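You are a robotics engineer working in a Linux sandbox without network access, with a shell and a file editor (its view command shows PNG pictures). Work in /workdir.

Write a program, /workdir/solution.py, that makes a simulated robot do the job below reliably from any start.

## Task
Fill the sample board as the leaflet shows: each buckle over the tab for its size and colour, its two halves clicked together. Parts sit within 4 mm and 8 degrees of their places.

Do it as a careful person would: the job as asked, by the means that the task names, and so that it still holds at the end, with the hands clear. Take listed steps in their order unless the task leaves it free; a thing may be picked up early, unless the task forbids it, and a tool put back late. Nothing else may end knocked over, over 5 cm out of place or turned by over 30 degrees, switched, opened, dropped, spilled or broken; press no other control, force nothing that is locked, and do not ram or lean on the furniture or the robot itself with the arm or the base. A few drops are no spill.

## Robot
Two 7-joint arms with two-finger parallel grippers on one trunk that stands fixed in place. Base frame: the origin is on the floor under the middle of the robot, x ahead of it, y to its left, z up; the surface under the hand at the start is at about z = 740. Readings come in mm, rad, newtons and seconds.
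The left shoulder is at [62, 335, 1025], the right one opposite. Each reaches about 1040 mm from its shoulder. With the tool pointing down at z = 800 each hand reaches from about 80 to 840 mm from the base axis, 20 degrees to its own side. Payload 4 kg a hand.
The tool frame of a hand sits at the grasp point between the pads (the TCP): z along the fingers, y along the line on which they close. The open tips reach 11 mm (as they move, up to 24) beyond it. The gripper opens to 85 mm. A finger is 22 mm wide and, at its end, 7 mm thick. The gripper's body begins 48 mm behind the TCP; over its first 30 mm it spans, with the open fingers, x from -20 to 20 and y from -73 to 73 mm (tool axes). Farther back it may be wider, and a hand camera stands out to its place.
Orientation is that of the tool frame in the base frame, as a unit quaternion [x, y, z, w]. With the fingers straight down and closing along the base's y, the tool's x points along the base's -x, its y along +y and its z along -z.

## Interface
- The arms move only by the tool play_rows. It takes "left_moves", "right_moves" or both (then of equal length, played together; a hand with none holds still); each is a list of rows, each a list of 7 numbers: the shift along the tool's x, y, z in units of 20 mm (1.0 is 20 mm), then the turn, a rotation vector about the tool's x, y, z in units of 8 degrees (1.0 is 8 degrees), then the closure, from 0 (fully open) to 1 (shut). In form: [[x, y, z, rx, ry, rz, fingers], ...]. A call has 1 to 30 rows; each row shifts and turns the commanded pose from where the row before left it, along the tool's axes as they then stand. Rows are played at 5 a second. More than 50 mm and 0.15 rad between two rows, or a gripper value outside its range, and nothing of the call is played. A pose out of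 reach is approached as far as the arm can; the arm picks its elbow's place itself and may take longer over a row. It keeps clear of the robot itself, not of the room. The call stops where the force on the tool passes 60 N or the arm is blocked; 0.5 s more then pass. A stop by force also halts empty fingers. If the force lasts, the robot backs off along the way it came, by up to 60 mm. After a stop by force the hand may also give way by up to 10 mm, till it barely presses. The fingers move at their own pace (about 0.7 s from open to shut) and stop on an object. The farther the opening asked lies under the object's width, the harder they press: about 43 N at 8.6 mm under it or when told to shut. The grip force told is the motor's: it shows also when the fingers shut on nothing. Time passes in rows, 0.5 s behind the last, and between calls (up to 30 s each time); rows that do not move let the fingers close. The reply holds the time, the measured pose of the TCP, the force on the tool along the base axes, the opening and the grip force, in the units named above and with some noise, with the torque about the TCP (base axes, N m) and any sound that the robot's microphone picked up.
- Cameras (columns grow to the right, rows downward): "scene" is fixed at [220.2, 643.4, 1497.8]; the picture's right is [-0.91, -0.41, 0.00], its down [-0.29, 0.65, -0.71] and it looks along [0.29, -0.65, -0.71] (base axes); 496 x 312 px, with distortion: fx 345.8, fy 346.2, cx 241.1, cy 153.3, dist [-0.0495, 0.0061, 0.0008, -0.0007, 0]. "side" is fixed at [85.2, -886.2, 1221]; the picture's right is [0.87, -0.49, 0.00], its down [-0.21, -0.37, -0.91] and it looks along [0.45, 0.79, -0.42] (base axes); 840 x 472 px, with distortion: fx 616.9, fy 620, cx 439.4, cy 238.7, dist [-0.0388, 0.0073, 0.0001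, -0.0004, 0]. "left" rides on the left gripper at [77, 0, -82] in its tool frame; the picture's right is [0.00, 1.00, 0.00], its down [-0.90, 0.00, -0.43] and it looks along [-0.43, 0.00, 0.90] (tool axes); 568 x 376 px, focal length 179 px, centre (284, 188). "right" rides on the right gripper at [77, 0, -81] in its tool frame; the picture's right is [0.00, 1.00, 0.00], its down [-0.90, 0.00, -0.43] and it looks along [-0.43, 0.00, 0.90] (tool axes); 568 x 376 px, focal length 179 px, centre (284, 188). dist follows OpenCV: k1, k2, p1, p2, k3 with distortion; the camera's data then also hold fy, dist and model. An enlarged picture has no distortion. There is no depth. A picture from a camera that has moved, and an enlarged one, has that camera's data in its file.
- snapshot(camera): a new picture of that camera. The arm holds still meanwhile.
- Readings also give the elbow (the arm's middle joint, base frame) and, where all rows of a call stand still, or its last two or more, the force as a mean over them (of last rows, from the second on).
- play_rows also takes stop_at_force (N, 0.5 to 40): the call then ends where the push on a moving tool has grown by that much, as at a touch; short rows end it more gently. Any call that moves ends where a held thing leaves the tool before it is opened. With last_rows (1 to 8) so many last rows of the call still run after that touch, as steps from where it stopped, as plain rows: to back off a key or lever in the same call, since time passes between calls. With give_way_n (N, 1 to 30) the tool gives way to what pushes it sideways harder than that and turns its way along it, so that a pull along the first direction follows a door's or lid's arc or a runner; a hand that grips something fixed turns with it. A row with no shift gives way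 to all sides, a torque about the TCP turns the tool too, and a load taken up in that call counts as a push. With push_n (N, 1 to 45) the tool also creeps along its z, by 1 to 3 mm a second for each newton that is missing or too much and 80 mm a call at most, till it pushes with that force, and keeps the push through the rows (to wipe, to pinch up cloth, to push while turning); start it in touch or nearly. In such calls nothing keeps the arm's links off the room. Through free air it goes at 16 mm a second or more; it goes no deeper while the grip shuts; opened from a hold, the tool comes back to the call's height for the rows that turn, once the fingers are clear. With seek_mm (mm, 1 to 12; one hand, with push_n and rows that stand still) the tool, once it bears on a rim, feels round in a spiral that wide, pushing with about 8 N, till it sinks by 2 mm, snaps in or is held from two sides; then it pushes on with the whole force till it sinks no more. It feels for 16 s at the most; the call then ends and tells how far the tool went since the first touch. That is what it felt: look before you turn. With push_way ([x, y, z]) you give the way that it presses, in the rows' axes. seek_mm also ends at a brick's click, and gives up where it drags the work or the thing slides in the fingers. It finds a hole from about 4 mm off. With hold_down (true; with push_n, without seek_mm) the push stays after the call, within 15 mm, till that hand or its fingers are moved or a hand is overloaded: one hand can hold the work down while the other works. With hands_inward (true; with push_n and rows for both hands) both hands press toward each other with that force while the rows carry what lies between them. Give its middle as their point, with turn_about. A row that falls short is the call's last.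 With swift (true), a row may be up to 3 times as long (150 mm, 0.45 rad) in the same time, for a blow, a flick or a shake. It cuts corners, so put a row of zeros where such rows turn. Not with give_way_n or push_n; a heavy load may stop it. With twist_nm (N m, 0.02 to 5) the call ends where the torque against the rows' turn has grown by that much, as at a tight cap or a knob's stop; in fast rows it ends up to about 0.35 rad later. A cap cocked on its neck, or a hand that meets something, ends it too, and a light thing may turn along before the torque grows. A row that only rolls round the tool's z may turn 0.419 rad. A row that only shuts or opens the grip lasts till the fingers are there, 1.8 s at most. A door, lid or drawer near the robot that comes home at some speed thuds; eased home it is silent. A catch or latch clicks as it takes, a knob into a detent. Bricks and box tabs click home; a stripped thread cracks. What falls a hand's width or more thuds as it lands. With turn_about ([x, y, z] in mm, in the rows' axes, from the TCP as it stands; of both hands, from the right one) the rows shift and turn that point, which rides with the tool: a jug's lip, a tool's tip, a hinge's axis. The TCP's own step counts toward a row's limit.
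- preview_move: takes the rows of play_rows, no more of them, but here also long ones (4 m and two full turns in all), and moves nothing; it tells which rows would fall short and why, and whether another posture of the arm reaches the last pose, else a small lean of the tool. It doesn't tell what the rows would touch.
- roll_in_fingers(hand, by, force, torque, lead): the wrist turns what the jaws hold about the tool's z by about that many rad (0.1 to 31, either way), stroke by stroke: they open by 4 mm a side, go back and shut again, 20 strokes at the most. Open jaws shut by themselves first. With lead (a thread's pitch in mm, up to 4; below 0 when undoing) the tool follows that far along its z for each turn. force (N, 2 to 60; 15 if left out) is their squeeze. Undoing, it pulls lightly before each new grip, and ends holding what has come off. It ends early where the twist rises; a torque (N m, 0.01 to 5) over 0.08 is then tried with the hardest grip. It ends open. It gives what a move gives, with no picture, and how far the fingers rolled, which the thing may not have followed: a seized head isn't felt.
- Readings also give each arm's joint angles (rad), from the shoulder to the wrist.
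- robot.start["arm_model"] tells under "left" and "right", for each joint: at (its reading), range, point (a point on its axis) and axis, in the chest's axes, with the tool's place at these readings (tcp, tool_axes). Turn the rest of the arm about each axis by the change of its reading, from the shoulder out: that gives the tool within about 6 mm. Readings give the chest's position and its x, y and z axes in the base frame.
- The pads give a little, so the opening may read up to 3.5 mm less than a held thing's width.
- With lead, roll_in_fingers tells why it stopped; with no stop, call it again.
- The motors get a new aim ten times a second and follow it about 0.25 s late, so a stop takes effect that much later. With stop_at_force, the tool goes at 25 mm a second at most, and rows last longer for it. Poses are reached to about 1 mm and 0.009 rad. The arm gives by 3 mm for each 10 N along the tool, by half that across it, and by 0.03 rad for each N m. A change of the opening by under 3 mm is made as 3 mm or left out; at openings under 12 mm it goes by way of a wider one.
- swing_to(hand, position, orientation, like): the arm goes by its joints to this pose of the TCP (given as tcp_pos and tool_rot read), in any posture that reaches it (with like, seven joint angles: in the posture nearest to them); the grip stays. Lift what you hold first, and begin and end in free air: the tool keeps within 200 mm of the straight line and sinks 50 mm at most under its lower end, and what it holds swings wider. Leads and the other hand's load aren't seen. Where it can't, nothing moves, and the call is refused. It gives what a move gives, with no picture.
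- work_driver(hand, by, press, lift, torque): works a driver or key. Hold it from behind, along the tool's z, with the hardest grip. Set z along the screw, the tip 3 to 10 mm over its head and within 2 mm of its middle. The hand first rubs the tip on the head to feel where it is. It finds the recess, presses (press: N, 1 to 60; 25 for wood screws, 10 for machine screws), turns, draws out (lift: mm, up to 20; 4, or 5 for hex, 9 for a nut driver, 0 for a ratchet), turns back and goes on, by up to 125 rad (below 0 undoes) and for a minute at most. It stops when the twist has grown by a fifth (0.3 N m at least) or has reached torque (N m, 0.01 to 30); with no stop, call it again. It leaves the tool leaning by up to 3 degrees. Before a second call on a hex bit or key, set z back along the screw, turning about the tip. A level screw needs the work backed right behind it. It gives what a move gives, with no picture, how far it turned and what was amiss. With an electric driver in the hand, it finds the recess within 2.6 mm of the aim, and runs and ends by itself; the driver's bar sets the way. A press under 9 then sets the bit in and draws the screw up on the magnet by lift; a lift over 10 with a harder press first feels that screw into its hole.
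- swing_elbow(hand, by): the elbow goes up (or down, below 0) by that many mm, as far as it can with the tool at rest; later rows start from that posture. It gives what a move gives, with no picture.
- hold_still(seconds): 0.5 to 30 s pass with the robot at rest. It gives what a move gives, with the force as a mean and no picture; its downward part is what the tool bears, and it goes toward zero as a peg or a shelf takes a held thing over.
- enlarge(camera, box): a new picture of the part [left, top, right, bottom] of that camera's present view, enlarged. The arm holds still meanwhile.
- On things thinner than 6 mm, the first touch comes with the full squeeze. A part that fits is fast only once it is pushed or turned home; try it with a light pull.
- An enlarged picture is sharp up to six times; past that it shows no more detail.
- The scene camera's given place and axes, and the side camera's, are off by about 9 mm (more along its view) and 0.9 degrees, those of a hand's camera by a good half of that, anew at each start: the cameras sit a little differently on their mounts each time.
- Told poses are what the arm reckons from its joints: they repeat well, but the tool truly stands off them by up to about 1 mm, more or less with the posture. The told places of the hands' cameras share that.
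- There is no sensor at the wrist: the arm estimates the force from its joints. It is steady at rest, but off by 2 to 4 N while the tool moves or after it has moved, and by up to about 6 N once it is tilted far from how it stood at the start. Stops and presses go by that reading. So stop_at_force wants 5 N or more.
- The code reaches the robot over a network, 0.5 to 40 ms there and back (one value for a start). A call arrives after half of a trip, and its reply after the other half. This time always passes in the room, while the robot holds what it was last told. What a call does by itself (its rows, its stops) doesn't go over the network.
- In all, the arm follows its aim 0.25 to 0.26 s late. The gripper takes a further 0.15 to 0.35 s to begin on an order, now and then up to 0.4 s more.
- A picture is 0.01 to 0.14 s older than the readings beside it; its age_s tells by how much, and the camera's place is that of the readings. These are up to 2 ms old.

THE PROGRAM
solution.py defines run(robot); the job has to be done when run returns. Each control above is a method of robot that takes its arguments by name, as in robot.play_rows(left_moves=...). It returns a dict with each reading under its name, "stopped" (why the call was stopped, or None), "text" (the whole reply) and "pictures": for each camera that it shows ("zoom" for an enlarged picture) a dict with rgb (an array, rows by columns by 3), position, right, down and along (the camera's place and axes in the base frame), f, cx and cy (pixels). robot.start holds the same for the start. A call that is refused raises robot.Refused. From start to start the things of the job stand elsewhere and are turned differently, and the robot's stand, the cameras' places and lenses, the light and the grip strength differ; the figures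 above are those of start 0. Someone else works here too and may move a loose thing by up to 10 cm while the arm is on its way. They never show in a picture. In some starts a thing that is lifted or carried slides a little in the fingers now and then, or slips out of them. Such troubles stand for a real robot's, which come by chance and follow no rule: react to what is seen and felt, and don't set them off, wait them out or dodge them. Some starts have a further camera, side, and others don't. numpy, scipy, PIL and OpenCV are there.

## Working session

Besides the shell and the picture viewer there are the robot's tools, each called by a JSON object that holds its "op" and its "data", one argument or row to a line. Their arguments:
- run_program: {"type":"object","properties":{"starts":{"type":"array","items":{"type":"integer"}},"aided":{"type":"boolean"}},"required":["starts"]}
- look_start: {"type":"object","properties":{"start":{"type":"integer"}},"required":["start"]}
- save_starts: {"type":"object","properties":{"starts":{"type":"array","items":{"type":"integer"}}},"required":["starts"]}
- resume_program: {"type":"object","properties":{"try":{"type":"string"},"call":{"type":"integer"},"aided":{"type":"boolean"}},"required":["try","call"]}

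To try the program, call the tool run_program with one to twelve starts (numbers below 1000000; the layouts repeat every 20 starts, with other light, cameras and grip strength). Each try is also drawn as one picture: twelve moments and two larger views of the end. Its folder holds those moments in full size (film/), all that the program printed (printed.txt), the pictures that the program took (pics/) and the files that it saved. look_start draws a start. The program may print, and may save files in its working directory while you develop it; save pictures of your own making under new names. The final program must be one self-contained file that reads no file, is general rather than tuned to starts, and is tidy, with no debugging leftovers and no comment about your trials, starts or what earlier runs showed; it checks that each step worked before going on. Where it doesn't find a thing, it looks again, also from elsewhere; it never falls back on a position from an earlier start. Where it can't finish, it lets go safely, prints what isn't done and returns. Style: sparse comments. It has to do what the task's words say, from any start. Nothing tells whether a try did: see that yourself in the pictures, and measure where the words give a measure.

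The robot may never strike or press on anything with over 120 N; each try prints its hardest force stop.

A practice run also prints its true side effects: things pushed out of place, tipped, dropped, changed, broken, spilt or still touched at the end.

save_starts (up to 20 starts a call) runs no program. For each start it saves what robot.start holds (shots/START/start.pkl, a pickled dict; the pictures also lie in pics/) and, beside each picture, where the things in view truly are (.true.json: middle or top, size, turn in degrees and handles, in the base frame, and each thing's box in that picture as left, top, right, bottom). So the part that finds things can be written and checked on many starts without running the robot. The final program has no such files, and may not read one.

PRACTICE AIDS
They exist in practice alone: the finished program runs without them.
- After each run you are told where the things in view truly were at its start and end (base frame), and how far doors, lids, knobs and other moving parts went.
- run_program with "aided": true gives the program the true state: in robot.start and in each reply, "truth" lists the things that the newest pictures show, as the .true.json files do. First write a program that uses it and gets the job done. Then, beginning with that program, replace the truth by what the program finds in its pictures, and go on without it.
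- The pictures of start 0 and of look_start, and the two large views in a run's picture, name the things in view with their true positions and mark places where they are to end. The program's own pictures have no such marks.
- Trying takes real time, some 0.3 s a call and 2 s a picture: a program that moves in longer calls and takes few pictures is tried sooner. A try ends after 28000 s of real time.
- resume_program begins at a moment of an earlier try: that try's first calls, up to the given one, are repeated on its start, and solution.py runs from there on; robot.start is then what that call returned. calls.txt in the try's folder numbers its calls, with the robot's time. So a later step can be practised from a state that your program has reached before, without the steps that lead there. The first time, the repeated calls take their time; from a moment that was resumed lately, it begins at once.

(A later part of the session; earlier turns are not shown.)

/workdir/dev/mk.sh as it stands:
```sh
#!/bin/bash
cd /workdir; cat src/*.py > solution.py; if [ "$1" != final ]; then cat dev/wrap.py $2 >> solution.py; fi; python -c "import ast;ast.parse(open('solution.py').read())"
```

```bash
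cd /workdir && dev/mk.sh final && wc solution.py && awk 'length>120' solution.py | wc -l && sed -n 1,420p solution.py
```

```text
 1307  7156 59297 solution.py
0
"""Fill the buckle sample board in the leaflet's order, guided by the two hand cameras.

Lengths are in mm and angles in degrees; poses are 4 x 4 matrices in the base frame.
A hand's pose is its tool frame turned upright: z points to the wrist, x away from the camera.
"""
from collections import namedtuple
from contextlib import suppress
from itertools import cycle
from operator import attrgetter, itemgetter

import cv2
import numpy as np
from scipy.optimize import least_squares
from scipy.spatial.transform import Rotation

inv = np.linalg.inv


# Geometry

def shift(x=0.0, y=0.0, z=0.0):
    pose = np.eye(4)
    pose[:3, 3] = x, y, z
    return pose


def turn(x=0.0, y=0.0, z=0.0):
    pose = np.eye(4)
    pose[:3, :3] = Rotation.from_rotvec([x, y, z], degrees=True).as_matrix()
    return pose


def from_vector(v):
    return shift(*v[:3]) @ turn(*v[3:])


def to_vector(pose):
    return np.r_[pose[:3, 3], Rotation.from_matrix(pose[:3, :3]).as_rotvec(degrees=True)]


def place(pose, points):
    return np.asarray(points, float) @ pose[:3, :3].T + pose[:3, 3]


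def heading(pose):
    return np.degrees(np.arctan2(pose[1, 0], pose[0, 0]))


def raised(pose, by):
    return shift(z=by) @ pose


def level(pose, z):
    return shift(*pose[:2, 3], z) @ turn(z=heading(pose))


def near(pose, other, distance, angle):
    apart = to_vector(inv(pose) @ other)
    return np.linalg.norm(apart[:3]) < distance and np.linalg.norm(apart[3:]) < angle


def ramp(value, low, high):
    return np.clip((value - low) / (high - low), 0, 1)


# Shapes are lists of convex pieces: (corners, rounding radius).

def box(x0, x1, y0, y1, z0, z1, r=0.0):
    y0, y1 = sorted((y0, y1))
    return np.array([(x, y, z) for x in (x0 + r, x1 - r) for y in (y0 + r, y1 - r)
                     for z in (z0 + r, z1 - r)]), r


def loft(*sections):
    """Convex piece through rectangular sections (x, y0, y1, z0, z1)."""
    return np.array([(x, y, z) for x, y0, y1, z0, z1 in sections
                     for y in (y0, y1) for z in (z0, z1)], float), 0.0


def moved(pieces, pose):
    return [(place(pose, corners), r) for corners, r in pieces]


def corners_of(pieces):
    return np.vstack([corners for corners, _ in pieces])


def pieces_of(parts):
    return [piece for part in parts for piece in moved(part.shape.pieces, part.pose)]


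def overlap(pieces, others):
    """Whether two shapes meet when seen from above."""
    ours, theirs = ([cv2.convexHull(corners[:, :2].astype(np.float32)) for corners, _ in shape]
                    for shape in (pieces, others))
    return any(cv2.intersectConvexConvex(a, b)[0] > 0 for a in ours for b in theirs)


MIRROR = np.diag([1.0, -1, 1, 1])


class Shape(namedtuple("Shape", "pieces windows width height back front")):
    """A buckle part; its windows cover the openings, whose edges are too dim to go by."""

    @property
    def middle(self):
        return np.array([(self.back + self.front) / 2, 0, self.height / 2])

    def solid(self, pose):
        return moved(self.pieces + self.windows, pose)


def body_shape(width, height, length, waist):
    """The origin is under the middle of the mouth; x runs to the slot."""
    half, wall = width / 2, length - 13
    a, b, c, d = ((x, -y, y, 0, height) for x, y in zip(waist, (half, half - 6, half - 6, half)))
    side = [box(wall - 1, length - 4, half - 3, half, 0, height, 0.6)]
    pieces = [loft((0, -half, half, 0, height), a, b), loft(b, c), loft(c, d, (wall, -half, half, 0, height)),
              box(length - 5, length, -half, half, 0, height, 1.4), *side, *moved(side, MIRROR)]
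    return Shape(pieces, [box(wall - 2, length - 2, 1 - half, half - 1, 0.5, height - 0.5)], width, height, 0, length)


def clip_shape(width, height, prong):
    """The origin is under the middle of the shoulder; x runs along the prongs."""
    half, low, high = width / 2, 2.85, height - 2.85
    barb, knee, taper, guide, guide_tip = prong * np.array([0.355, 0.52, 0.745, 0.76, 0.86])

    def section(x, inset):
        return x, half - inset, half - np.interp(x, (0, knee), (6.6, 8.55)), low, high

    side = [box(-25, -6, half - 3.4, half, 0, height, 0.6),
            loft(section(-1, 4), section(barb, 4)),
            loft(section(barb, 3), section(knee, 3), section(taper, 3), section(prong, 6))]
    pieces = [box(-29, -24, -half, half, 0, height, 1.4),
              box(-17.5, -14, 3 - half, half - 3, 2, height - 2),
              box(-7, 0, -half, half, 0, height, 0.6),
              loft((-1, -2.3, 2.3, low, high), (guide, -2.3, 2.3, low, high),
                   (guide_tip, -1.2, 1.2, 4.5, height - 4.5)), *side, *moved(side, MIRROR)]
    return Shape(pieces, [box(-27, -2, 1 - half, half - 1, 0.5, height - 0.5)], width, height, -29, prong)


def buckle_shape(body, clip):
    return body._replace(pieces=body.pieces + clip.pieces, windows=body.windows + clip.windows, back=clip.back)


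SIZES = ("wide", "narrow")
COLOURS = ("teal", "red", "black")
SHAPES = {
    ("wide", "body"): body_shape(46, 15, 52, (10, 16, 27, 34.4)),
    ("narrow", "body"): body_shape(33, 12, 45, (8, 13, 22, 27.7)),
    ("wide", "clip"): clip_shape(46, 15, 34),
    ("narrow", "clip"): clip_shape(33, 12, 27),
}
SHAPES.update({(size, "buckle"): buckle_shape(SHAPES[size, "body"], SHAPES[size, "clip"]) for size in SIZES})

# Sample board: the origin is the middle of its top; x runs from the narrow row to the wide row.
BOARD_HALF = (145, 130)
LANES = (-83, 0, 83)
LABEL_X = {"wide": 11.9, "narrow": -116.7}
LABEL_HALF = (5.85, 32.1)
LABELS = [box(x - LABEL_HALF[0], x + LABEL_HALF[0], y - LABEL_HALF[1], y + LABEL_HALF[1], 0, 0)
          for x in LABEL_X.values() for y in LANES]
MOUTH_X = {"wide": 55, "narrow": -75}
TAB_HEIGHT = 12
TABS = [box(x - 3, x + 3, y - half, y + half, 0, TAB_HEIGHT) for x, half in ((98, 19), (-39, 12.5)) for y in LANES]
BOARD_THICKNESS, TRAY_THICKNESS = 10, 8
BOARD_Z = 740 + BOARD_THICKNESS
BOARD = [box(-BOARD_HALF[0], BOARD_HALF[0], -BOARD_HALF[1], BOARD_HALF[1], -BOARD_THICKNESS, 0)]

TOOL_IN_HAND = turn(y=180)
CAMERA_IN_HAND = TOOL_IN_HAND @ shift(76.8, 0, -81.4) @ turn(y=-25.5) @ turn(z=90)
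OPEN = 85.0


def tip_reach(opening):
    """How far the fingertips stand beyond the TCP."""
    return np.interp(opening, (0, 33, 46, 60, 72, 81, 85), (24, 23.2, 22, 20, 17, 13.5, 11.3))


def hand_pieces(opening):
    """The gripper, as far as its own camera sees it."""
    half, tip = opening / 2, -tip_reach(opening)

    def link(x, *joints):
        return corners_of([box(-x, x, y, y, z, z) for y, z in joints]), 5.5

    knuckle = (half + 8, tip + 44)
    finger = [box(-11, 11, half, half + 7.5, tip, tip + 38),
              link(3, (half + 9, tip + 16), knuckle),
              link(9, knuckle, (half + 25.5, tip + 50), (half / 3 + 48, 84)),
              link(14.5, knuckle, (13, 76))]
    return [box(-20, 20, -45, 45, 54, 75)] + finger + moved(finger, MIRROR)


# Vision

CREAM = np.array([0.03, 0, -0.11])


class View:
    """A hand camera's picture, with the camera's pose corrected for its mount."""

    def __init__(self, picture, mount, opening, white=CREAM):
        self.told = np.eye(4)
        axes = np.column_stack([picture["right"], picture["down"], picture["along"]])
        self.told[:3, :3] = Rotation.from_matrix(axes).as_matrix()
        self.told[:3, 3] = picture["position"]
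        self.camera = self.told @ mount
        self.hand = self.told @ inv(CAMERA_IN_HAND)
        self.f = picture["f"]
        self.centre = np.array([picture["cx"], picture["cy"]]) - 0.5
        self.rgb = np.asarray(picture["rgb"], np.float32)
        self.size = self.rgb.shape[:2]
        self.white = white
        self.hidden = self.mask(moved(hand_pieces(opening), self.hand), grow=1.5 * self.f / 179)
        self._likeness = {}

    def project(self, points):
        local = place(inv(self.camera), points)
        depth = np.maximum(local[..., 2], 1.0)
        return self.centre + self.f * local[..., :2] / depth[..., None], depth

    def mask(self, pieces, grow=0.0):
        image = np.zeros(self.size, np.uint8)
        for corners, r in pieces:
            pixels, depth = self.project(corners)
            hull = cv2.convexHull(np.clip(pixels * 16, -1e5, 1e5).astype(np.int32))
            cv2.fillConvexPoly(image, hull, 1, shift=4)
            rim = int(round(2 * (grow + r * self.f / depth.mean())))
            if rim > 1:
                cv2.polylines(image, [hull], True, 1, min(rim, 50), shift=4)
        return image

    def sample(self, image, pixels, outside=0):
        p = np.asarray(pixels, np.float32)
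        p = p[None] if p.ndim == 2 else p
        out = cv2.remap(image, p[..., 0], p[..., 1], cv2.INTER_LINEAR,
                        borderMode=cv2.BORDER_CONSTANT, borderValue=(outside,) * 3)
        return out[0] if np.ndim(pixels) == 2 else out

    def shows(self, points):
        return self.sample(self.hidden.astype(np.float32), self.project(points)[0], 1) < 0.01

    def scale(self, point):
        """Pixels per mm at a point."""
        return self.f / self.project(point)[1]

    def colours(self, points):
        return self.sample(self.rgb, self.project(points)[0])[self.shows(points)]

    def likeness(self, colour):
        """Per pixel, 0 to 1: how much it looks like plastic of that colour."""
        if colour not in self._likeness:
            log = np.log(cv2.GaussianBlur(self.rgb, (0, 0), 0.8) + 4)
            red, green, blue = np.moveaxis(log - self.white, 2, 0)
            a, b = red - green, blue - green
            dark = np.percentile(log.mean(2), 97) - log.mean(2)
            if colour == "red":
                like = np.minimum(ramp(a, 0.1, 0.22), ramp(a + b, 0.25, 0.5))
            elif colour == "teal":
                like = np.minimum(ramp(-a, 0.12, 0.3), ramp(b, 0.02, 0.1))
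            else:
                like = np.maximum(ramp(b - 0.5 * np.maximum(a, 0), 0.0, 0.08), ramp(dark, 1.4, 1.9))
                like = np.minimum(like, np.minimum(ramp(abs(a), 0.3, 0.16), ramp(dark, 0.1, 0.3)))
            self._likeness[colour] = like.astype(np.float32)
        return self._likeness[colour]

    def top_view(self, image, middle, z, reach, step):
        """The picture spread on a level plane (rows along x, columns along y), and where it is valid."""
        ticks = np.arange(-reach, reach + step / 2, step)
        x, y = np.meshgrid(middle[0] + ticks, middle[1] + ticks, indexing="ij")
        points = np.dstack([x, y, np.full_like(x, z)])
        return self.sample(image, self.project(points)[0]), self.shows(points), points


Edges = namedtuple("Edges", "points normals pads")


def part_edges(shape, behind):
    """Gives a function that lists the visible silhouette of a shape at a pose."""
    def edges(view, pose):
        points, normals, pads = [], [], []
        for corners, r in shape.pieces:
            pixels, depth = view.project(place(pose, corners))
            ring = cv2.convexHull(pixels.astype(np.float32), returnPoints=False).ravel()
            for i, j in zip(ring, np.roll(ring, -1)):
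                along = pixels[j] - pixels[i]
                length = np.hypot(*along)
                count = int(length / max(2.0, view.f / depth[i]))
                if count:
                    normal = np.array([along[1], -along[0]]) / length
                    normal *= np.sign(normal @ (pixels[i] - pixels.mean(0)))
                    t = (np.arange(count)[:, None] + 0.5) / count
                    points.append(corners[i] + t * (corners[j] - corners[i]))
                    normals.append(np.tile(normal, (count, 1)))
                    pads.append(np.full(count, (r - 0.1) * view.f / depth[i]))
        if not points:
            return Edges(np.zeros((0, 3)), np.zeros((0, 2)), np.zeros(0))
        points, normals, pads = map(np.concatenate, (points, normals, pads))
        pixels = view.project(place(pose, points))[0]
        covered = view.mask([*shape.solid(pose), *behind]) | view.hidden
        free = np.ones(len(points), bool)
        for out in (2.0, 3.5):
            free &= view.sample(covered.astype(np.float32), pixels + (pads[:, None] + out) * normals, 1) < 0.3
        return Edges(points[free], normals[free], pads[free])
    return edges


def board_edges(clutter):
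    """Gives a function that lists the visible borders of the labels and the board, facing the white."""
    points, ways = [], []
    rectangles = [((x, y), LABEL_HALF, 1, 1.5, 14) for x in LABEL_X.values() for y in LANES]
    for middle, half, sign, trim, count in rectangles + [((0, 0), BOARD_HALF, -1, 8, 34)]:
        for axis in (0, 1):
            span = half[1 - axis] - trim
            for side in (-1, 1):
                for t in np.linspace(-span, span, count):
                    point, way = np.r_[middle, 0.0], np.zeros(3)
                    point[axis] += side * half[axis]
                    point[1 - axis] += t
                    way[axis] = side * sign
                    points.append(point)
                    ways.append(way)
    points, ways = np.array(points), np.array(ways)

    def edges(view, pose):
        pixels = view.project(place(pose, points))[0]
        along = view.project(place(pose, points + np.cross(ways, (0, 0, 1))))[0] - pixels
        normals = along[:, ::-1] * (1, -1) / np.maximum(np.hypot(*along.T), 1e-6)[:, None]
        across = view.project(place(pose, points + ways))[0] - pixels
        normals *= np.sign((normals * across).sum(1))[:, None]
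        covered = cv2.dilate(view.hidden | view.mask(clutter), np.ones((7, 7)), borderValue=1)
        free = view.sample(covered.astype(np.float32), pixels, 1) < 0.3
        return Edges(points[free], normals[free], np.zeros(free.sum()))
    return edges


def find_steps(view, image, pixels, normals, reach, sign):
    """Along each normal: the offset and size of the best step (sign 0: any change of colour)."""
    ticks = np.arange(-reach - 1, reach + 1.01, 0.5)
    line = pixels[:, None] + ticks[:, None] * normals[:, None]
    aside = (normals[:, ::-1] * (1, -1))[:, None]
    profile = sum(view.sample(image, line + k * aside) for k in (-1, 0, 1)) / 3
    profile = np.atleast_3d(profile)
    slope = (profile[:, 3:] + profile[:, 2:-1] - profile[:, 1:-2] - profile[:, :-3]) / 2
    ticks = ticks[1:-2] + 0.25
    slope = np.maximum(sign * slope.mean(2), 0) if sign else np.sqrt((slope ** 2).mean(2))
    best = np.clip((slope * np.exp(-0.5 * (ticks / reach) ** 2)).argmax(1), 1, len(ticks) - 2)
    before, peak, after = (slope[np.arange(len(best)), best + k] for k in (-1, 0, 1))
    fine = 0.25 * np.clip((before - after) / np.minimum(before - 2 * peak + after, -1e-6), -2, 2)
    return ticks[best] + fine, peak * (peak >= np.maximum(before, after))


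Fit = namedtuple("Fit", "pose support count edges targets found")
SUPPORT = attrgetter("support")


def fit(view, edges_of, start, leeway, stages, pivot=(0, 0, 0)):
    """Pose whose edges best meet the picture. Leeway is the expected error of start in its own axes;
    a stage is (image, search reach in pixels, sign of the step, least step)."""
    base, back = start @ shift(*pivot), shift(*-np.asarray(pivot, float))
    change, leeway = np.zeros(6), np.asarray(leeway, float)
    pose = start
    for image, reach, sign, least in stages:
        edges = edges_of(view, pose)
        if len(edges.points) < 12:
            return Fit(pose, 0.0, 0, edges, None, None)
        pixels = view.project(place(pose, edges.points))[0] + edges.pads[:, None] * edges.normals
        offset, step = find_steps(view, image, pixels, edges.normals, reach, sign)
        targets = pixels + (offset - edges.pads)[:, None] * edges.normals
        found = step > least

        def misses(v):
            seen = view.project(place(base @ from_vector(v) @ back, edges.points))[0]
            return ((seen - targets) * edges.normals).sum(1)

        scale = reach / 4
        for _ in range(4):
            miss = misses(change)
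            slope = np.column_stack([(misses(change + 0.01 * e) - miss) / 0.01 for e in np.eye(6)])
            weight = found / (1 + (miss / scale) ** 2) / (3 * scale) ** 2
            normal = slope.T @ (weight[:, None] * slope) + np.diag(leeway ** -2)
            change = change - np.linalg.solve(normal, slope.T @ (weight * miss) + change / leeway ** 2)
        pose = base @ from_vector(change) @ back
    found &= abs(misses(change)) < max(1.0, 0.4 * view.scale(pose[:3, 3]))
    return Fit(pose, found.mean(), int(found.sum()), edges, targets, found)


def fit_board(view, start, leeway, clutter, reaches):
    return fit(view, board_edges(clutter), start, leeway, [(view.rgb, r, 1, 6) for r in reaches])


def colour_match(view, shape, colour, pose, behind):
    """How well the colour fills the silhouette and keeps inside it, 0 to 1."""
    pieces, like = moved(shape.pieces, pose), view.likeness(colour)
    inside = view.mask(pieces) > (view.mask(behind) | view.hidden)
    taken = view.mask([*shape.solid(pose), *behind], 1.5) | view.hidden
    around = view.mask(pieces, 5 * view.scale(pose[:3, 3])) > taken
    return like[inside].sum() / (inside.sum() + like[around].sum() + 1)


def fit_part(view, shape, colour, start, leeway, slack, behind=()):
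    """Slack is how far the silhouette may lie from where start puts it."""
    reach = max(3.0, slack * view.scale(place(start, shape.middle)))
    edges, log = part_edges(shape, behind), np.log(view.rgb + 25)
    fine = [(log, 3, 0, 0.03), (view.rgb, 2, 0, 2.5), (view.rgb, 2, 0, 2.5)]
    by_colour = [(view.likeness(colour), round(r), -1, 0.08) for r in (reach, reach, (reach + 3) / 2)]
    by_contrast = [(log, round(r), 0, 0.03) for r in (0.7 * reach, (reach + 3) / 3)]
    seen = fit(view, edges, start, leeway, by_colour + fine, shape.middle)
    if seen.support < 0.85:
        seen = max(seen, fit(view, edges, start, leeway, by_contrast + fine, shape.middle), key=SUPPORT)
    genuine = seen.count >= 25 and colour_match(view, shape, colour, seen.pose, behind) > 0.4
    return seen if genuine else seen._replace(support=0.0)


def correlate(image, kernel):
    return cv2.filter2D(image.astype(np.float32), -1, kernel.astype(np.float32), borderType=cv2.BORDER_CONSTANT)


def outline(pieces, radius, step):
```

```bash
cd /workdir && sed -n 420,860p solution.py
```

```text
def outline(pieces, radius, step):
    """A shape seen from above, in the layout of top_view."""
    image = np.zeros((2 * radius + 1,) * 2, np.uint8)
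    for corners, _ in pieces:
        hull = cv2.convexHull(((corners[:, 1::-1] / step + radius) * 16).astype(np.int32))
        cv2.fillConvexPoly(image, hull, 1, shift=4)
    return image.astype(np.float32)


def search_board(view):
    """Best match for a white board with six dark labels, anywhere in the picture."""
    step, radius = 3.0, 72
    grey, valid, points = view.top_view(view.rgb.min(2), view.camera[:2, 3] + (100, 0), BOARD_Z, 480, step)
    ground = cv2.morphologyEx(grey, cv2.MORPH_CLOSE, np.ones((9, 9)))
    white = ramp(ground / np.percentile(grey[valid], 97), 0.5, 0.85)
    print_marks = ramp(1 - grey / (ground + 1), 0.08, 0.3) * white * valid
    white = (white - 0.5) * valid
    best = (-np.inf, None)
    for yaw in range(-45, 46, 3):
        board = outline(moved(BOARD, turn(z=yaw)), radius, step)
        dark = outline(moved(LABELS, turn(z=yaw)), radius, step)
        rim = cv2.dilate(board, np.ones((7, 7))) - board
        score = (correlate(white, board / board.sum() - rim / rim.sum())
                 + correlate(print_marks, dark / dark.sum() - board / board.sum()))
        at = np.unravel_index(score.argmax(), score.shape)
        if score[at] > best[0]:
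            best = (score[at], shift(*points[at]) @ turn(z=yaw))
    return best[1]


def detect_board(view, guess):
    """The board's fit near the guess or else anywhere in the picture; None if it is not there."""
    leeway, reaches = (10, 10, 6, 1.5, 1.5, 3), (12, 8, 5, 3, 2, 2)
    fits = [] if guess is None else [fit_board(view, guess, leeway, (), reaches)]
    if not fits or fits[0].support < 0.8:
        fits.append(fit_board(view, search_board(view), leeway, (), reaches[1:]))
    seen = max(fits, key=SUPPORT)
    return seen if seen.support > 0.62 and seen.count > 140 else None


def calibrate(views, fits):
    """The camera's error of mount and the board's pose that explain all views at once."""
    start = level(fits[0].pose, BOARD_Z)

    def unpack(v):
        return from_vector(v[:6]), start @ shift(*v[6:9]) @ turn(z=v[9])

    def misses(v):
        mount, board = unpack(v)
        result = [v[:6] / (5, 5, 5, 1, 1, 1), v[8:9] / 2]
        for view, seen in zip(views, fits):
            local = place(inv(view.told @ mount) @ board, seen.edges.points)
            miss = view.centre + view.f * local[:, :2] / local[:, 2:] - seen.targets
            result.append((miss * seen.edges.normals).sum(1)[seen.found] / 3)
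        return np.concatenate(result)

    solved = least_squares(misses, np.zeros(10))
    return *unpack(solved.x), 3 * solved.fun[7:].std()


def board_white(views, board):
    """The board's colour as a logarithm, from pixels that are not clipped."""
    spots = place(board, [(x, y, 0) for x in (-135, -85, -10, 40, 70) for y in (-122, -42, 42, 122)])
    samples = np.vstack([view.colours(spots) for view in views])
    samples = np.log(samples[samples.max(1) < 245] + 4)
    return np.median(samples - samples[:, 1:2], 0) if len(samples) > 10 else CREAM


def label_colours(views, board, size):
    """The colours of a row's labels, lane by lane."""
    def redness(lane):
        spots = place(board, [(LABEL_X[size] + x, lane + y, 0) for x in (-4, 0, 4) for y in range(-30, 31, 3)])
        red, green, _ = sum(view.colours(spots).sum(0) for view in views) + 1
        return red / green

    ranked = dict(zip(sorted(LANES, key=redness), ("teal", "black", "red")))
    return [ranked[lane] for lane in LANES]


def search_parts(view, colour, names, middle, reach, known):
    """Guesses (name, pose) for parts of that colour that lie around middle, apart from the known pieces."""
    step, radius, margin, mid = 1.25, 44, 62, 7
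    like = view.likeness(colour) * (1 - view.mask(known, 2))
    like, valid, points = view.top_view(like, middle, middle[2] + mid, reach + margin * step, step)
    like = like * valid
    blurred = cv2.GaussianBlur(like, (0, 0), 12 / step)
    peaks = (blurred == cv2.dilate(blurred, np.ones((25, 25)))) & (blurred > 0.15)
    peaks = np.argwhere(peaks[margin:-margin, margin:-margin]) + margin
    guesses = []
    for i, j in sorted(peaks, key=lambda at: np.linalg.norm(points[tuple(at)] - middle))[:6]:
        patch = like[i - margin:i + margin + 1, j - margin:j + margin + 1]
        ray = points[i, j] - view.camera[:3, 3]
        shear = np.eye(4)
        shear[:2, 2] = -ray[:2] / ray[2]
        for name in names:
            matches = []
            for yaw in range(-180, 180, 10):
                lying = turn(z=yaw) @ shift(-SHAPES[name].middle[0], 0, -mid)
                inside = outline(moved(SHAPES[name].pieces, shear @ lying), radius, step)
                common, around = (cv2.matchTemplate(patch, kernel, cv2.TM_CCORR)
                                  for kernel in (inside, cv2.dilate(inside, np.ones((15, 15)))))
                score = common / (inside.sum() + around - common)
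                di, dj = np.array(np.unravel_index(score.argmax(), score.shape)) + radius - margin
                matches.append((score.max(), name, shift(*points[i + di, j + dj]) @ lying))
            matches.sort(key=itemgetter(0), reverse=True)
            other_way = next(match for match in matches if not near(match[2], matches[0][2], np.inf, 45))
            guesses += [match for match in (matches[0], other_way) if match[0] > max(0.35, matches[0][0] - 0.08)]
    return [(name, pose) for _, name, pose in sorted(guesses, key=itemgetter(0), reverse=True)]


Patch = namedtuple("Patch", "area middle angle length width")
AREA = attrgetter("area")


def find_patches(view, colour, middle, reach, known):
    """Part-sized patches of that colour, whatever their shape, apart from the known pieces."""
    like = view.likeness(colour) * (1 - view.mask(known, 3))
    like, valid, points = view.top_view(like, middle, middle[2] + 10, reach, 1.0)
    solid = cv2.morphologyEx(np.uint8(like * valid > 0.7), cv2.MORPH_OPEN, np.ones((3, 3)))
    count, regions = cv2.connectedComponents(cv2.morphologyEx(solid, cv2.MORPH_CLOSE, np.ones((15, 15))))
    patches = []
    for region in range(1, count):
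        spots = np.float32(points[(regions == region) & (solid > 0)][:, :2])
        if 250 < len(spots) < 4000:
            centre, (a, b), angle = cv2.minAreaRect(spots)
            patches.append(Patch(len(spots), np.r_[centre, middle[2]], angle + 90 * (a < b), max(a, b), min(a, b)))
    return [patch for patch in patches if patch.width > 8 and patch.length < 100]


# Arms

class Setback(Exception):
    """A step did not work out."""


ROW_UNITS = np.array([-20, 20, -20, -8, 8, -8])
SHOULDER, WRIST_IN_HAND = (62, 335, 1025), (0, 0, 310)
FOLDED, STRETCHED, ACROSS = 248, 698, 230
EASY_POSTURE = (-0.2, 0.5, -0.8, 1.4, 0.4, 1.35, 2.5)


class Arm:
    def __init__(self, robot, side):
        self.robot, self.side = robot, side
        self.outward = 1 if side == "left" else -1
        self.shoulder = np.multiply(SHOULDER, (1, self.outward, 1))
        self.rest = shift(380, 450 * self.outward, 1030)
        self.reply = robot.start
        self.asked = OPEN
        self.yaw = 0.0
        self.sounds = []
        self.unreached = []
        self.mount, self.white, self.clarity, self.board_z = np.eye(4), CREAM, 1.0, BOARD_Z

    def call(self, control, **arguments):
        try:
            return getattr(self.robot, control)(**arguments)
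        except self.robot.Refused as refusal:
            raise Setback(refusal) from None

    def read(self, name):
        return self.reply[f"{self.side}_{name}"]

    @property
    def pose(self):
        tool = shift(*self.read("tcp_pos"))
        tool[:3, :3] = Rotation.from_quat(self.read("tool_rot")).as_matrix()
        return tool @ TOOL_IN_HAND

    def extension(self, pose):
        return np.linalg.norm(place(pose, WRIST_IN_HAND) - self.shoulder)

    def reaches(self, pose, stretch=0):
        return (FOLDED - stretch < self.extension(pose) < STRETCHED + stretch and self.outward * pose[1, 3] > -ACROSS
                and not any(near(pose, other, 20, 5) for other in self.unreached))

    def within_reach(self, pose):
        """The pose, drawn level toward the shoulder as far as needed."""
        while self.extension(pose) > STRETCHED:
            way = (self.shoulder - place(pose, WRIST_IN_HAND))[:2]
            pose = shift(*5 * way / np.linalg.norm(way)) @ pose
        return pose

    def shortfall(self, goal):
        self.unreached = [goal, *self.unreached[:5]]
        return Setback(f"the {self.side} arm fell short")

    def play(self, rows, **options):
        """Plays rows of shifts and turns in the hand's axes; tells why they were stopped, if they were."""
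        rows = [[*map(float, row / ROW_UNITS), float(1 - self.asked / OPEN)] for row in rows]
        for first in range(0, len(rows), 30):
            self.reply = self.call("play_rows", **{f"{self.side}_moves": rows[first:first + 30]}, **options)
            if self.reply.get("heard"):
                self.sounds.append(str(self.reply["heard"]))
            self.yaw += (heading(self.pose) - self.yaw + 180) % 360 - 180
            if self.reply["stopped"]:
                return self.reply["stopped"]
        return None

    def rows_to(self, goal, step):
        """A straight way that turns round the side that the wrist allows, and two rows to come to rest."""
        yaw = self.yaw + (heading(goal) - self.yaw + 180) % 360 - 180
        if abs(yaw - self.yaw) > 15:
            yaw = self.outward * ((self.outward * yaw + 35) % 360 - 35)
        start, end = (np.r_[pose[:3, 3], angle, to_vector(turn(z=-angle) @ pose)[3:]]
                      for pose, angle in ((self.pose, self.yaw), (goal, yaw)))
        way = end - start
        count = int(max(np.linalg.norm(way[:3]) / step, (abs(way[3]) + np.linalg.norm(way[4:])) / 6)) + 1
        poses = [shift(*v[:3]) @ turn(z=v[3]) @ turn(*v[4:]) for v in np.linspace(start, end, count + 1)]
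        return [to_vector(inv(a) @ b) for a, b in zip(poses, poses[1:])] + [np.zeros(6)] * 2

    def move(self, goal, step=35, opening=None):
        if opening is not None:
            self.asked = min(opening, OPEN)
        for _ in range(3):
            stopped = self.play(self.rows_to(goal, step))
            if stopped:
                raise Setback(stopped)
            if near(goal, self.pose, 3, 2):
                return
        raise self.shortfall(goal)

    def align(self, goal):
        for _ in range(4):
            if near(goal, self.pose, 0.35, 0.3):
                return
            self.move(goal, 10)

    def feel(self, goal, step=2.0):
        """Goes toward the goal until something is touched; tells whether it was."""
        touched = self.play(self.rows_to(goal, step), stop_at_force=7) is not None
        if not touched and not near(goal, self.pose, 5.5, 4):
            raise self.shortfall(goal)
        return touched

    def grip(self, opening):
        self.asked = min(opening, OPEN)
        self.play([np.zeros(6)] * 4)

    def holds(self, width):
        return self.asked < width - 5 and abs(self.read("opening") - width) < 4

    def centre_on(self, held):
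        """A held part lies midway between the fingers, which tells the camera's sideways error."""
        self.mount = self.mount @ shift(-0.6 * np.clip(held[1, 3], -1.5, 1.5))

    def swing(self, goal):
        """Goes by the joints to the posture in which the wrist has room to turn."""
        tool = goal @ TOOL_IN_HAND
        self.reply = self.call("swing_to", hand=self.side, position=tool[:3, 3].tolist(), like=list(EASY_POSTURE),
                               orientation=Rotation.from_matrix(tool[:3, :3]).as_quat().tolist())
        self.yaw = heading(self.pose)

    def look(self, around=None):
        """A picture; enlarged to the given points, if any."""
        if around is None:
            picture = self.call("snapshot", camera=self.side)["pictures"][self.side]
        else:
            whole = self.robot.start["pictures"][self.side]
            size = np.array(np.shape(whole["rgb"])[1::-1])
            local = place(inv(self.pose @ CAMERA_IN_HAND @ self.mount), around)
            pixels = (whole["cx"], whole["cy"]) + whole["f"] * local[:, :2] / np.maximum(local[:, 2:], 1)
            low, high = np.clip(pixels.min(0), 0, size), np.clip(pixels.max(0), 0, size)
            extent = size * np.clip(((high - low) / size).max(), 0.25, 1)
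            corner = np.clip((low + high - extent) / 2, 0, size - extent)
            window = [int(round(v)) for v in (*corner, *(corner + extent))]
            picture = self.call("enlarge", camera=self.side, box=window)["pictures"]["zoom"]
        return View(picture, self.mount, self.read("opening"), self.white)


# Parts and grips

class Grip(namedtuple("Grip", "x sideways span room")):
    """Where the fingers take a part, along its length; room is the gap beside each open finger."""

    @property
    def opening(self):
        return self.span + 2 * self.room

    def hand(self, arm, lean, clear):
        """The hand's pose in the part's axes, with the fingertips that far above the ground."""
        clear += 11 * abs(np.sin(np.radians(lean)))
        yaw = 0 if self.sideways else 90 * arm.outward
        return shift(self.x, 0, clear) @ turn(z=yaw) @ turn(y=-lean) @ shift(z=tip_reach(self.span))

    def fingers(self):
        finger = [box(-12.5, 12.5, self.span / 2, self.opening / 2 + 8.5, 0, 0)]
        return moved(finger + moved(finger, MIRROR), shift(self.x) @ turn(z=0 if self.sideways else 90))

    def leeway(self, slide, swivel):
        """How a held part can move between the pads, in its own axes."""
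        return (slide, 1.5, slide, 1, swivel, 1.5) if self.sideways else (1.5, slide, slide, swivel, 1.5, 3)


class Part:
    """A body, a clip, or a body that has become a buckle by taking its clip."""

    def __init__(self, size, colour, kind, lane, body=None):
        self.size, self.colour, self.kind, self.body = size, colour, kind, body
        self.seat = shift(MOUTH_X[size], lane)
        self.lay_by = self.seat @ shift(-self.shape.front - 13 if body else -57)
        self.pose = None
        self.lost, self.done = True, False
        self.tries = self.misses = 0
        self.blocked = []
        self.grab_angles = cycle((90, 0, 90, 45, 0, -45))

    def __str__(self):
        return f"{self.size} {self.colour} {self.kind}"

    @property
    def name(self):
        return self.size, self.kind

    @property
    def shape(self):
        return SHAPES[self.name]

    @property
    def middle(self):
        return place(self.pose, self.shape.middle)

    def grips(self):
        """The usual grip, the same with less room, and those for tight spots."""
        back, front, width = self.shape.back, self.shape.front, self.shape.width
        usual, *others = (-14, -22, -6, -31, 2) if self.kind == "clip" else (front - 11, front - 1, 5, -2)
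        grips = [Grip(usual, True, width, 8)] + [Grip(x, True, width, 3) for x in (usual, *others)]
        if self.name == ("wide", "clip"):
            front -= 5
        if self.kind != "buckle":
            grips.insert(4, Grip((back + front) / 2, False, front - back, 3))
        return grips

    def likely_poses(self):
        """Where it was last and, for a clip, inside its body."""
        return [part.pose for part in (self, self.body) if part is not None and part.pose is not None]

    def note(self, pose):
        if self.pose is not None and not near(self.pose, pose, 5, 6):
            self.blocked = []
        self.pose, self.lost = pose, False

    def bounds(self, margin):
        s = self.shape
        half = s.width / 2 + margin
        return place(self.pose, box(s.back - margin, s.front + margin, -half, half, 0, s.height)[0])


def gap_before(clip):
    """How far the clip still has to go into its body; None unless it lies in line with it."""
    x, y, z, *angles = to_vector(inv(clip.body.pose) @ clip.pose)
    in_line = -clip.shape.front - 22 < x < 2 and abs(y) < 6 and abs(z) < 2.5 and np.linalg.norm(angles) < 9
    return -x if in_line else None


# The bench: where things are

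BOARD_VIEWS = ((0, 0, 12), (0, 0, -18), (45, -22, 0), (90, 0, 0), (160, 0, 8), (60, 18, 0))
TRAY_SPOTS = ((-20, 280), (-20, -280))
OTHER_SPOTS = ((0, 0), *((x, y) for y in (160, -160, 390, -390) for x in (-120, 70)))
WORK_HALF = (165, 400)
TRIES, MISSES = 14, 4


class Bench:
    def __init__(self, robot):
        self.arms = [Arm(robot, "right"), Arm(robot, "left")]
        self.active = self.arms[0]
        self.board = self.home = None
        self.parts = []

    def use(self, arm):
        for other in self.arms:
            if other is not arm and not near(other.rest, other.pose, 20, 20):
                other.move(other.rest)
        self.active = arm
        if self.board is not None:
            self.board = level(self.board, arm.board_z)

    def arms_for(self, point):
        return sorted(self.arms, key=lambda arm: np.linalg.norm(arm.shoulder - point) - 60 * (arm is self.active))

    def find_board(self, arm):
        spots = [(x, y * arm.outward, z) for x, y, z in ((450, 60, 1010), (450, -60, 940), (560, 130, 940))]
        for spot in spots if self.board is None else [self.board[:3, 3] + (0, 0, 170), *spots]:
            arm.move(arm.within_reach(shift(*spot)))
            seen = detect_board(arm.look(), self.board)
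            if seen:
                return level(seen.pose, seen.pose[2, 3])
        raise Setback("the sample board was not found")

    def calibrate(self, arm):
        """Looks at the board from several sides to learn how the camera sits on the hand."""
        self.use(arm)
        board = self.find_board(arm)
        views, fits = [], []
        for yaw, roll, pitch in BOARD_VIEWS:
            hand = turn(z=yaw * arm.outward) @ turn(roll * arm.outward, pitch)
            aim = place(hand @ CAMERA_IN_HAND, (0, -45, 235))
            arm.move(arm.within_reach(shift(*board[:2, 3] - aim[:2], BOARD_Z + max(-aim[2], 130)) @ hand))
            view = arm.look()
            if seen := detect_board(view, board):
                views.append(view)
                fits.append(seen)
        if len(views) >= 3:
            mount, board, scatter = calibrate(views, fits)
            if scatter < 0.8:
                for view in views:
                    view.camera = view.told @ mount
                arm.mount, arm.white, arm.board_z = mount, board_white(views, board), board[2, 3]
                arm.clarity = np.median([seen.support for seen in fits])
                self.board = board
                return views
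        raise Setback(f"the {arm.side} camera could not be calibrated")

    def prepare(self):
        """Calibrates both cameras and lists the parts in the order in which they are fitted."""
        for arm in self.arms:
            if abs(arm.read("joint angles")[6] - EASY_POSTURE[6]) > 2:
                with suppress(Setback):
                    arm.swing(arm.rest)
        waiting = list(self.arms)
        for arm in self.arms * 3:
            if arm in waiting:
                with suppress(Setback):
                    views = self.calibrate(arm)
                    waiting.remove(arm)
        if self.board is None:
            raise Setback("the sample board was not found")
        self.home = self.board
        for size in SIZES:
            colours = label_colours(views, self.board, size)
            bodies = [Part(size, colour, "body", lane) for colour, lane in zip(colours, LANES)]
            self.parts += bodies + [Part(size, body.colour, "clip", lane, body) for body, lane in zip(bodies, LANES)]

    def on_board(self, point):
        return all(abs(place(inv(self.board), point)[:2]) < BOARD_HALF)

    def before_leaflet(self, pose):
        x, y = (inv(self.home) @ pose)[:2, 3]
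        return -270 < x < 165 and abs(y) < 540
```

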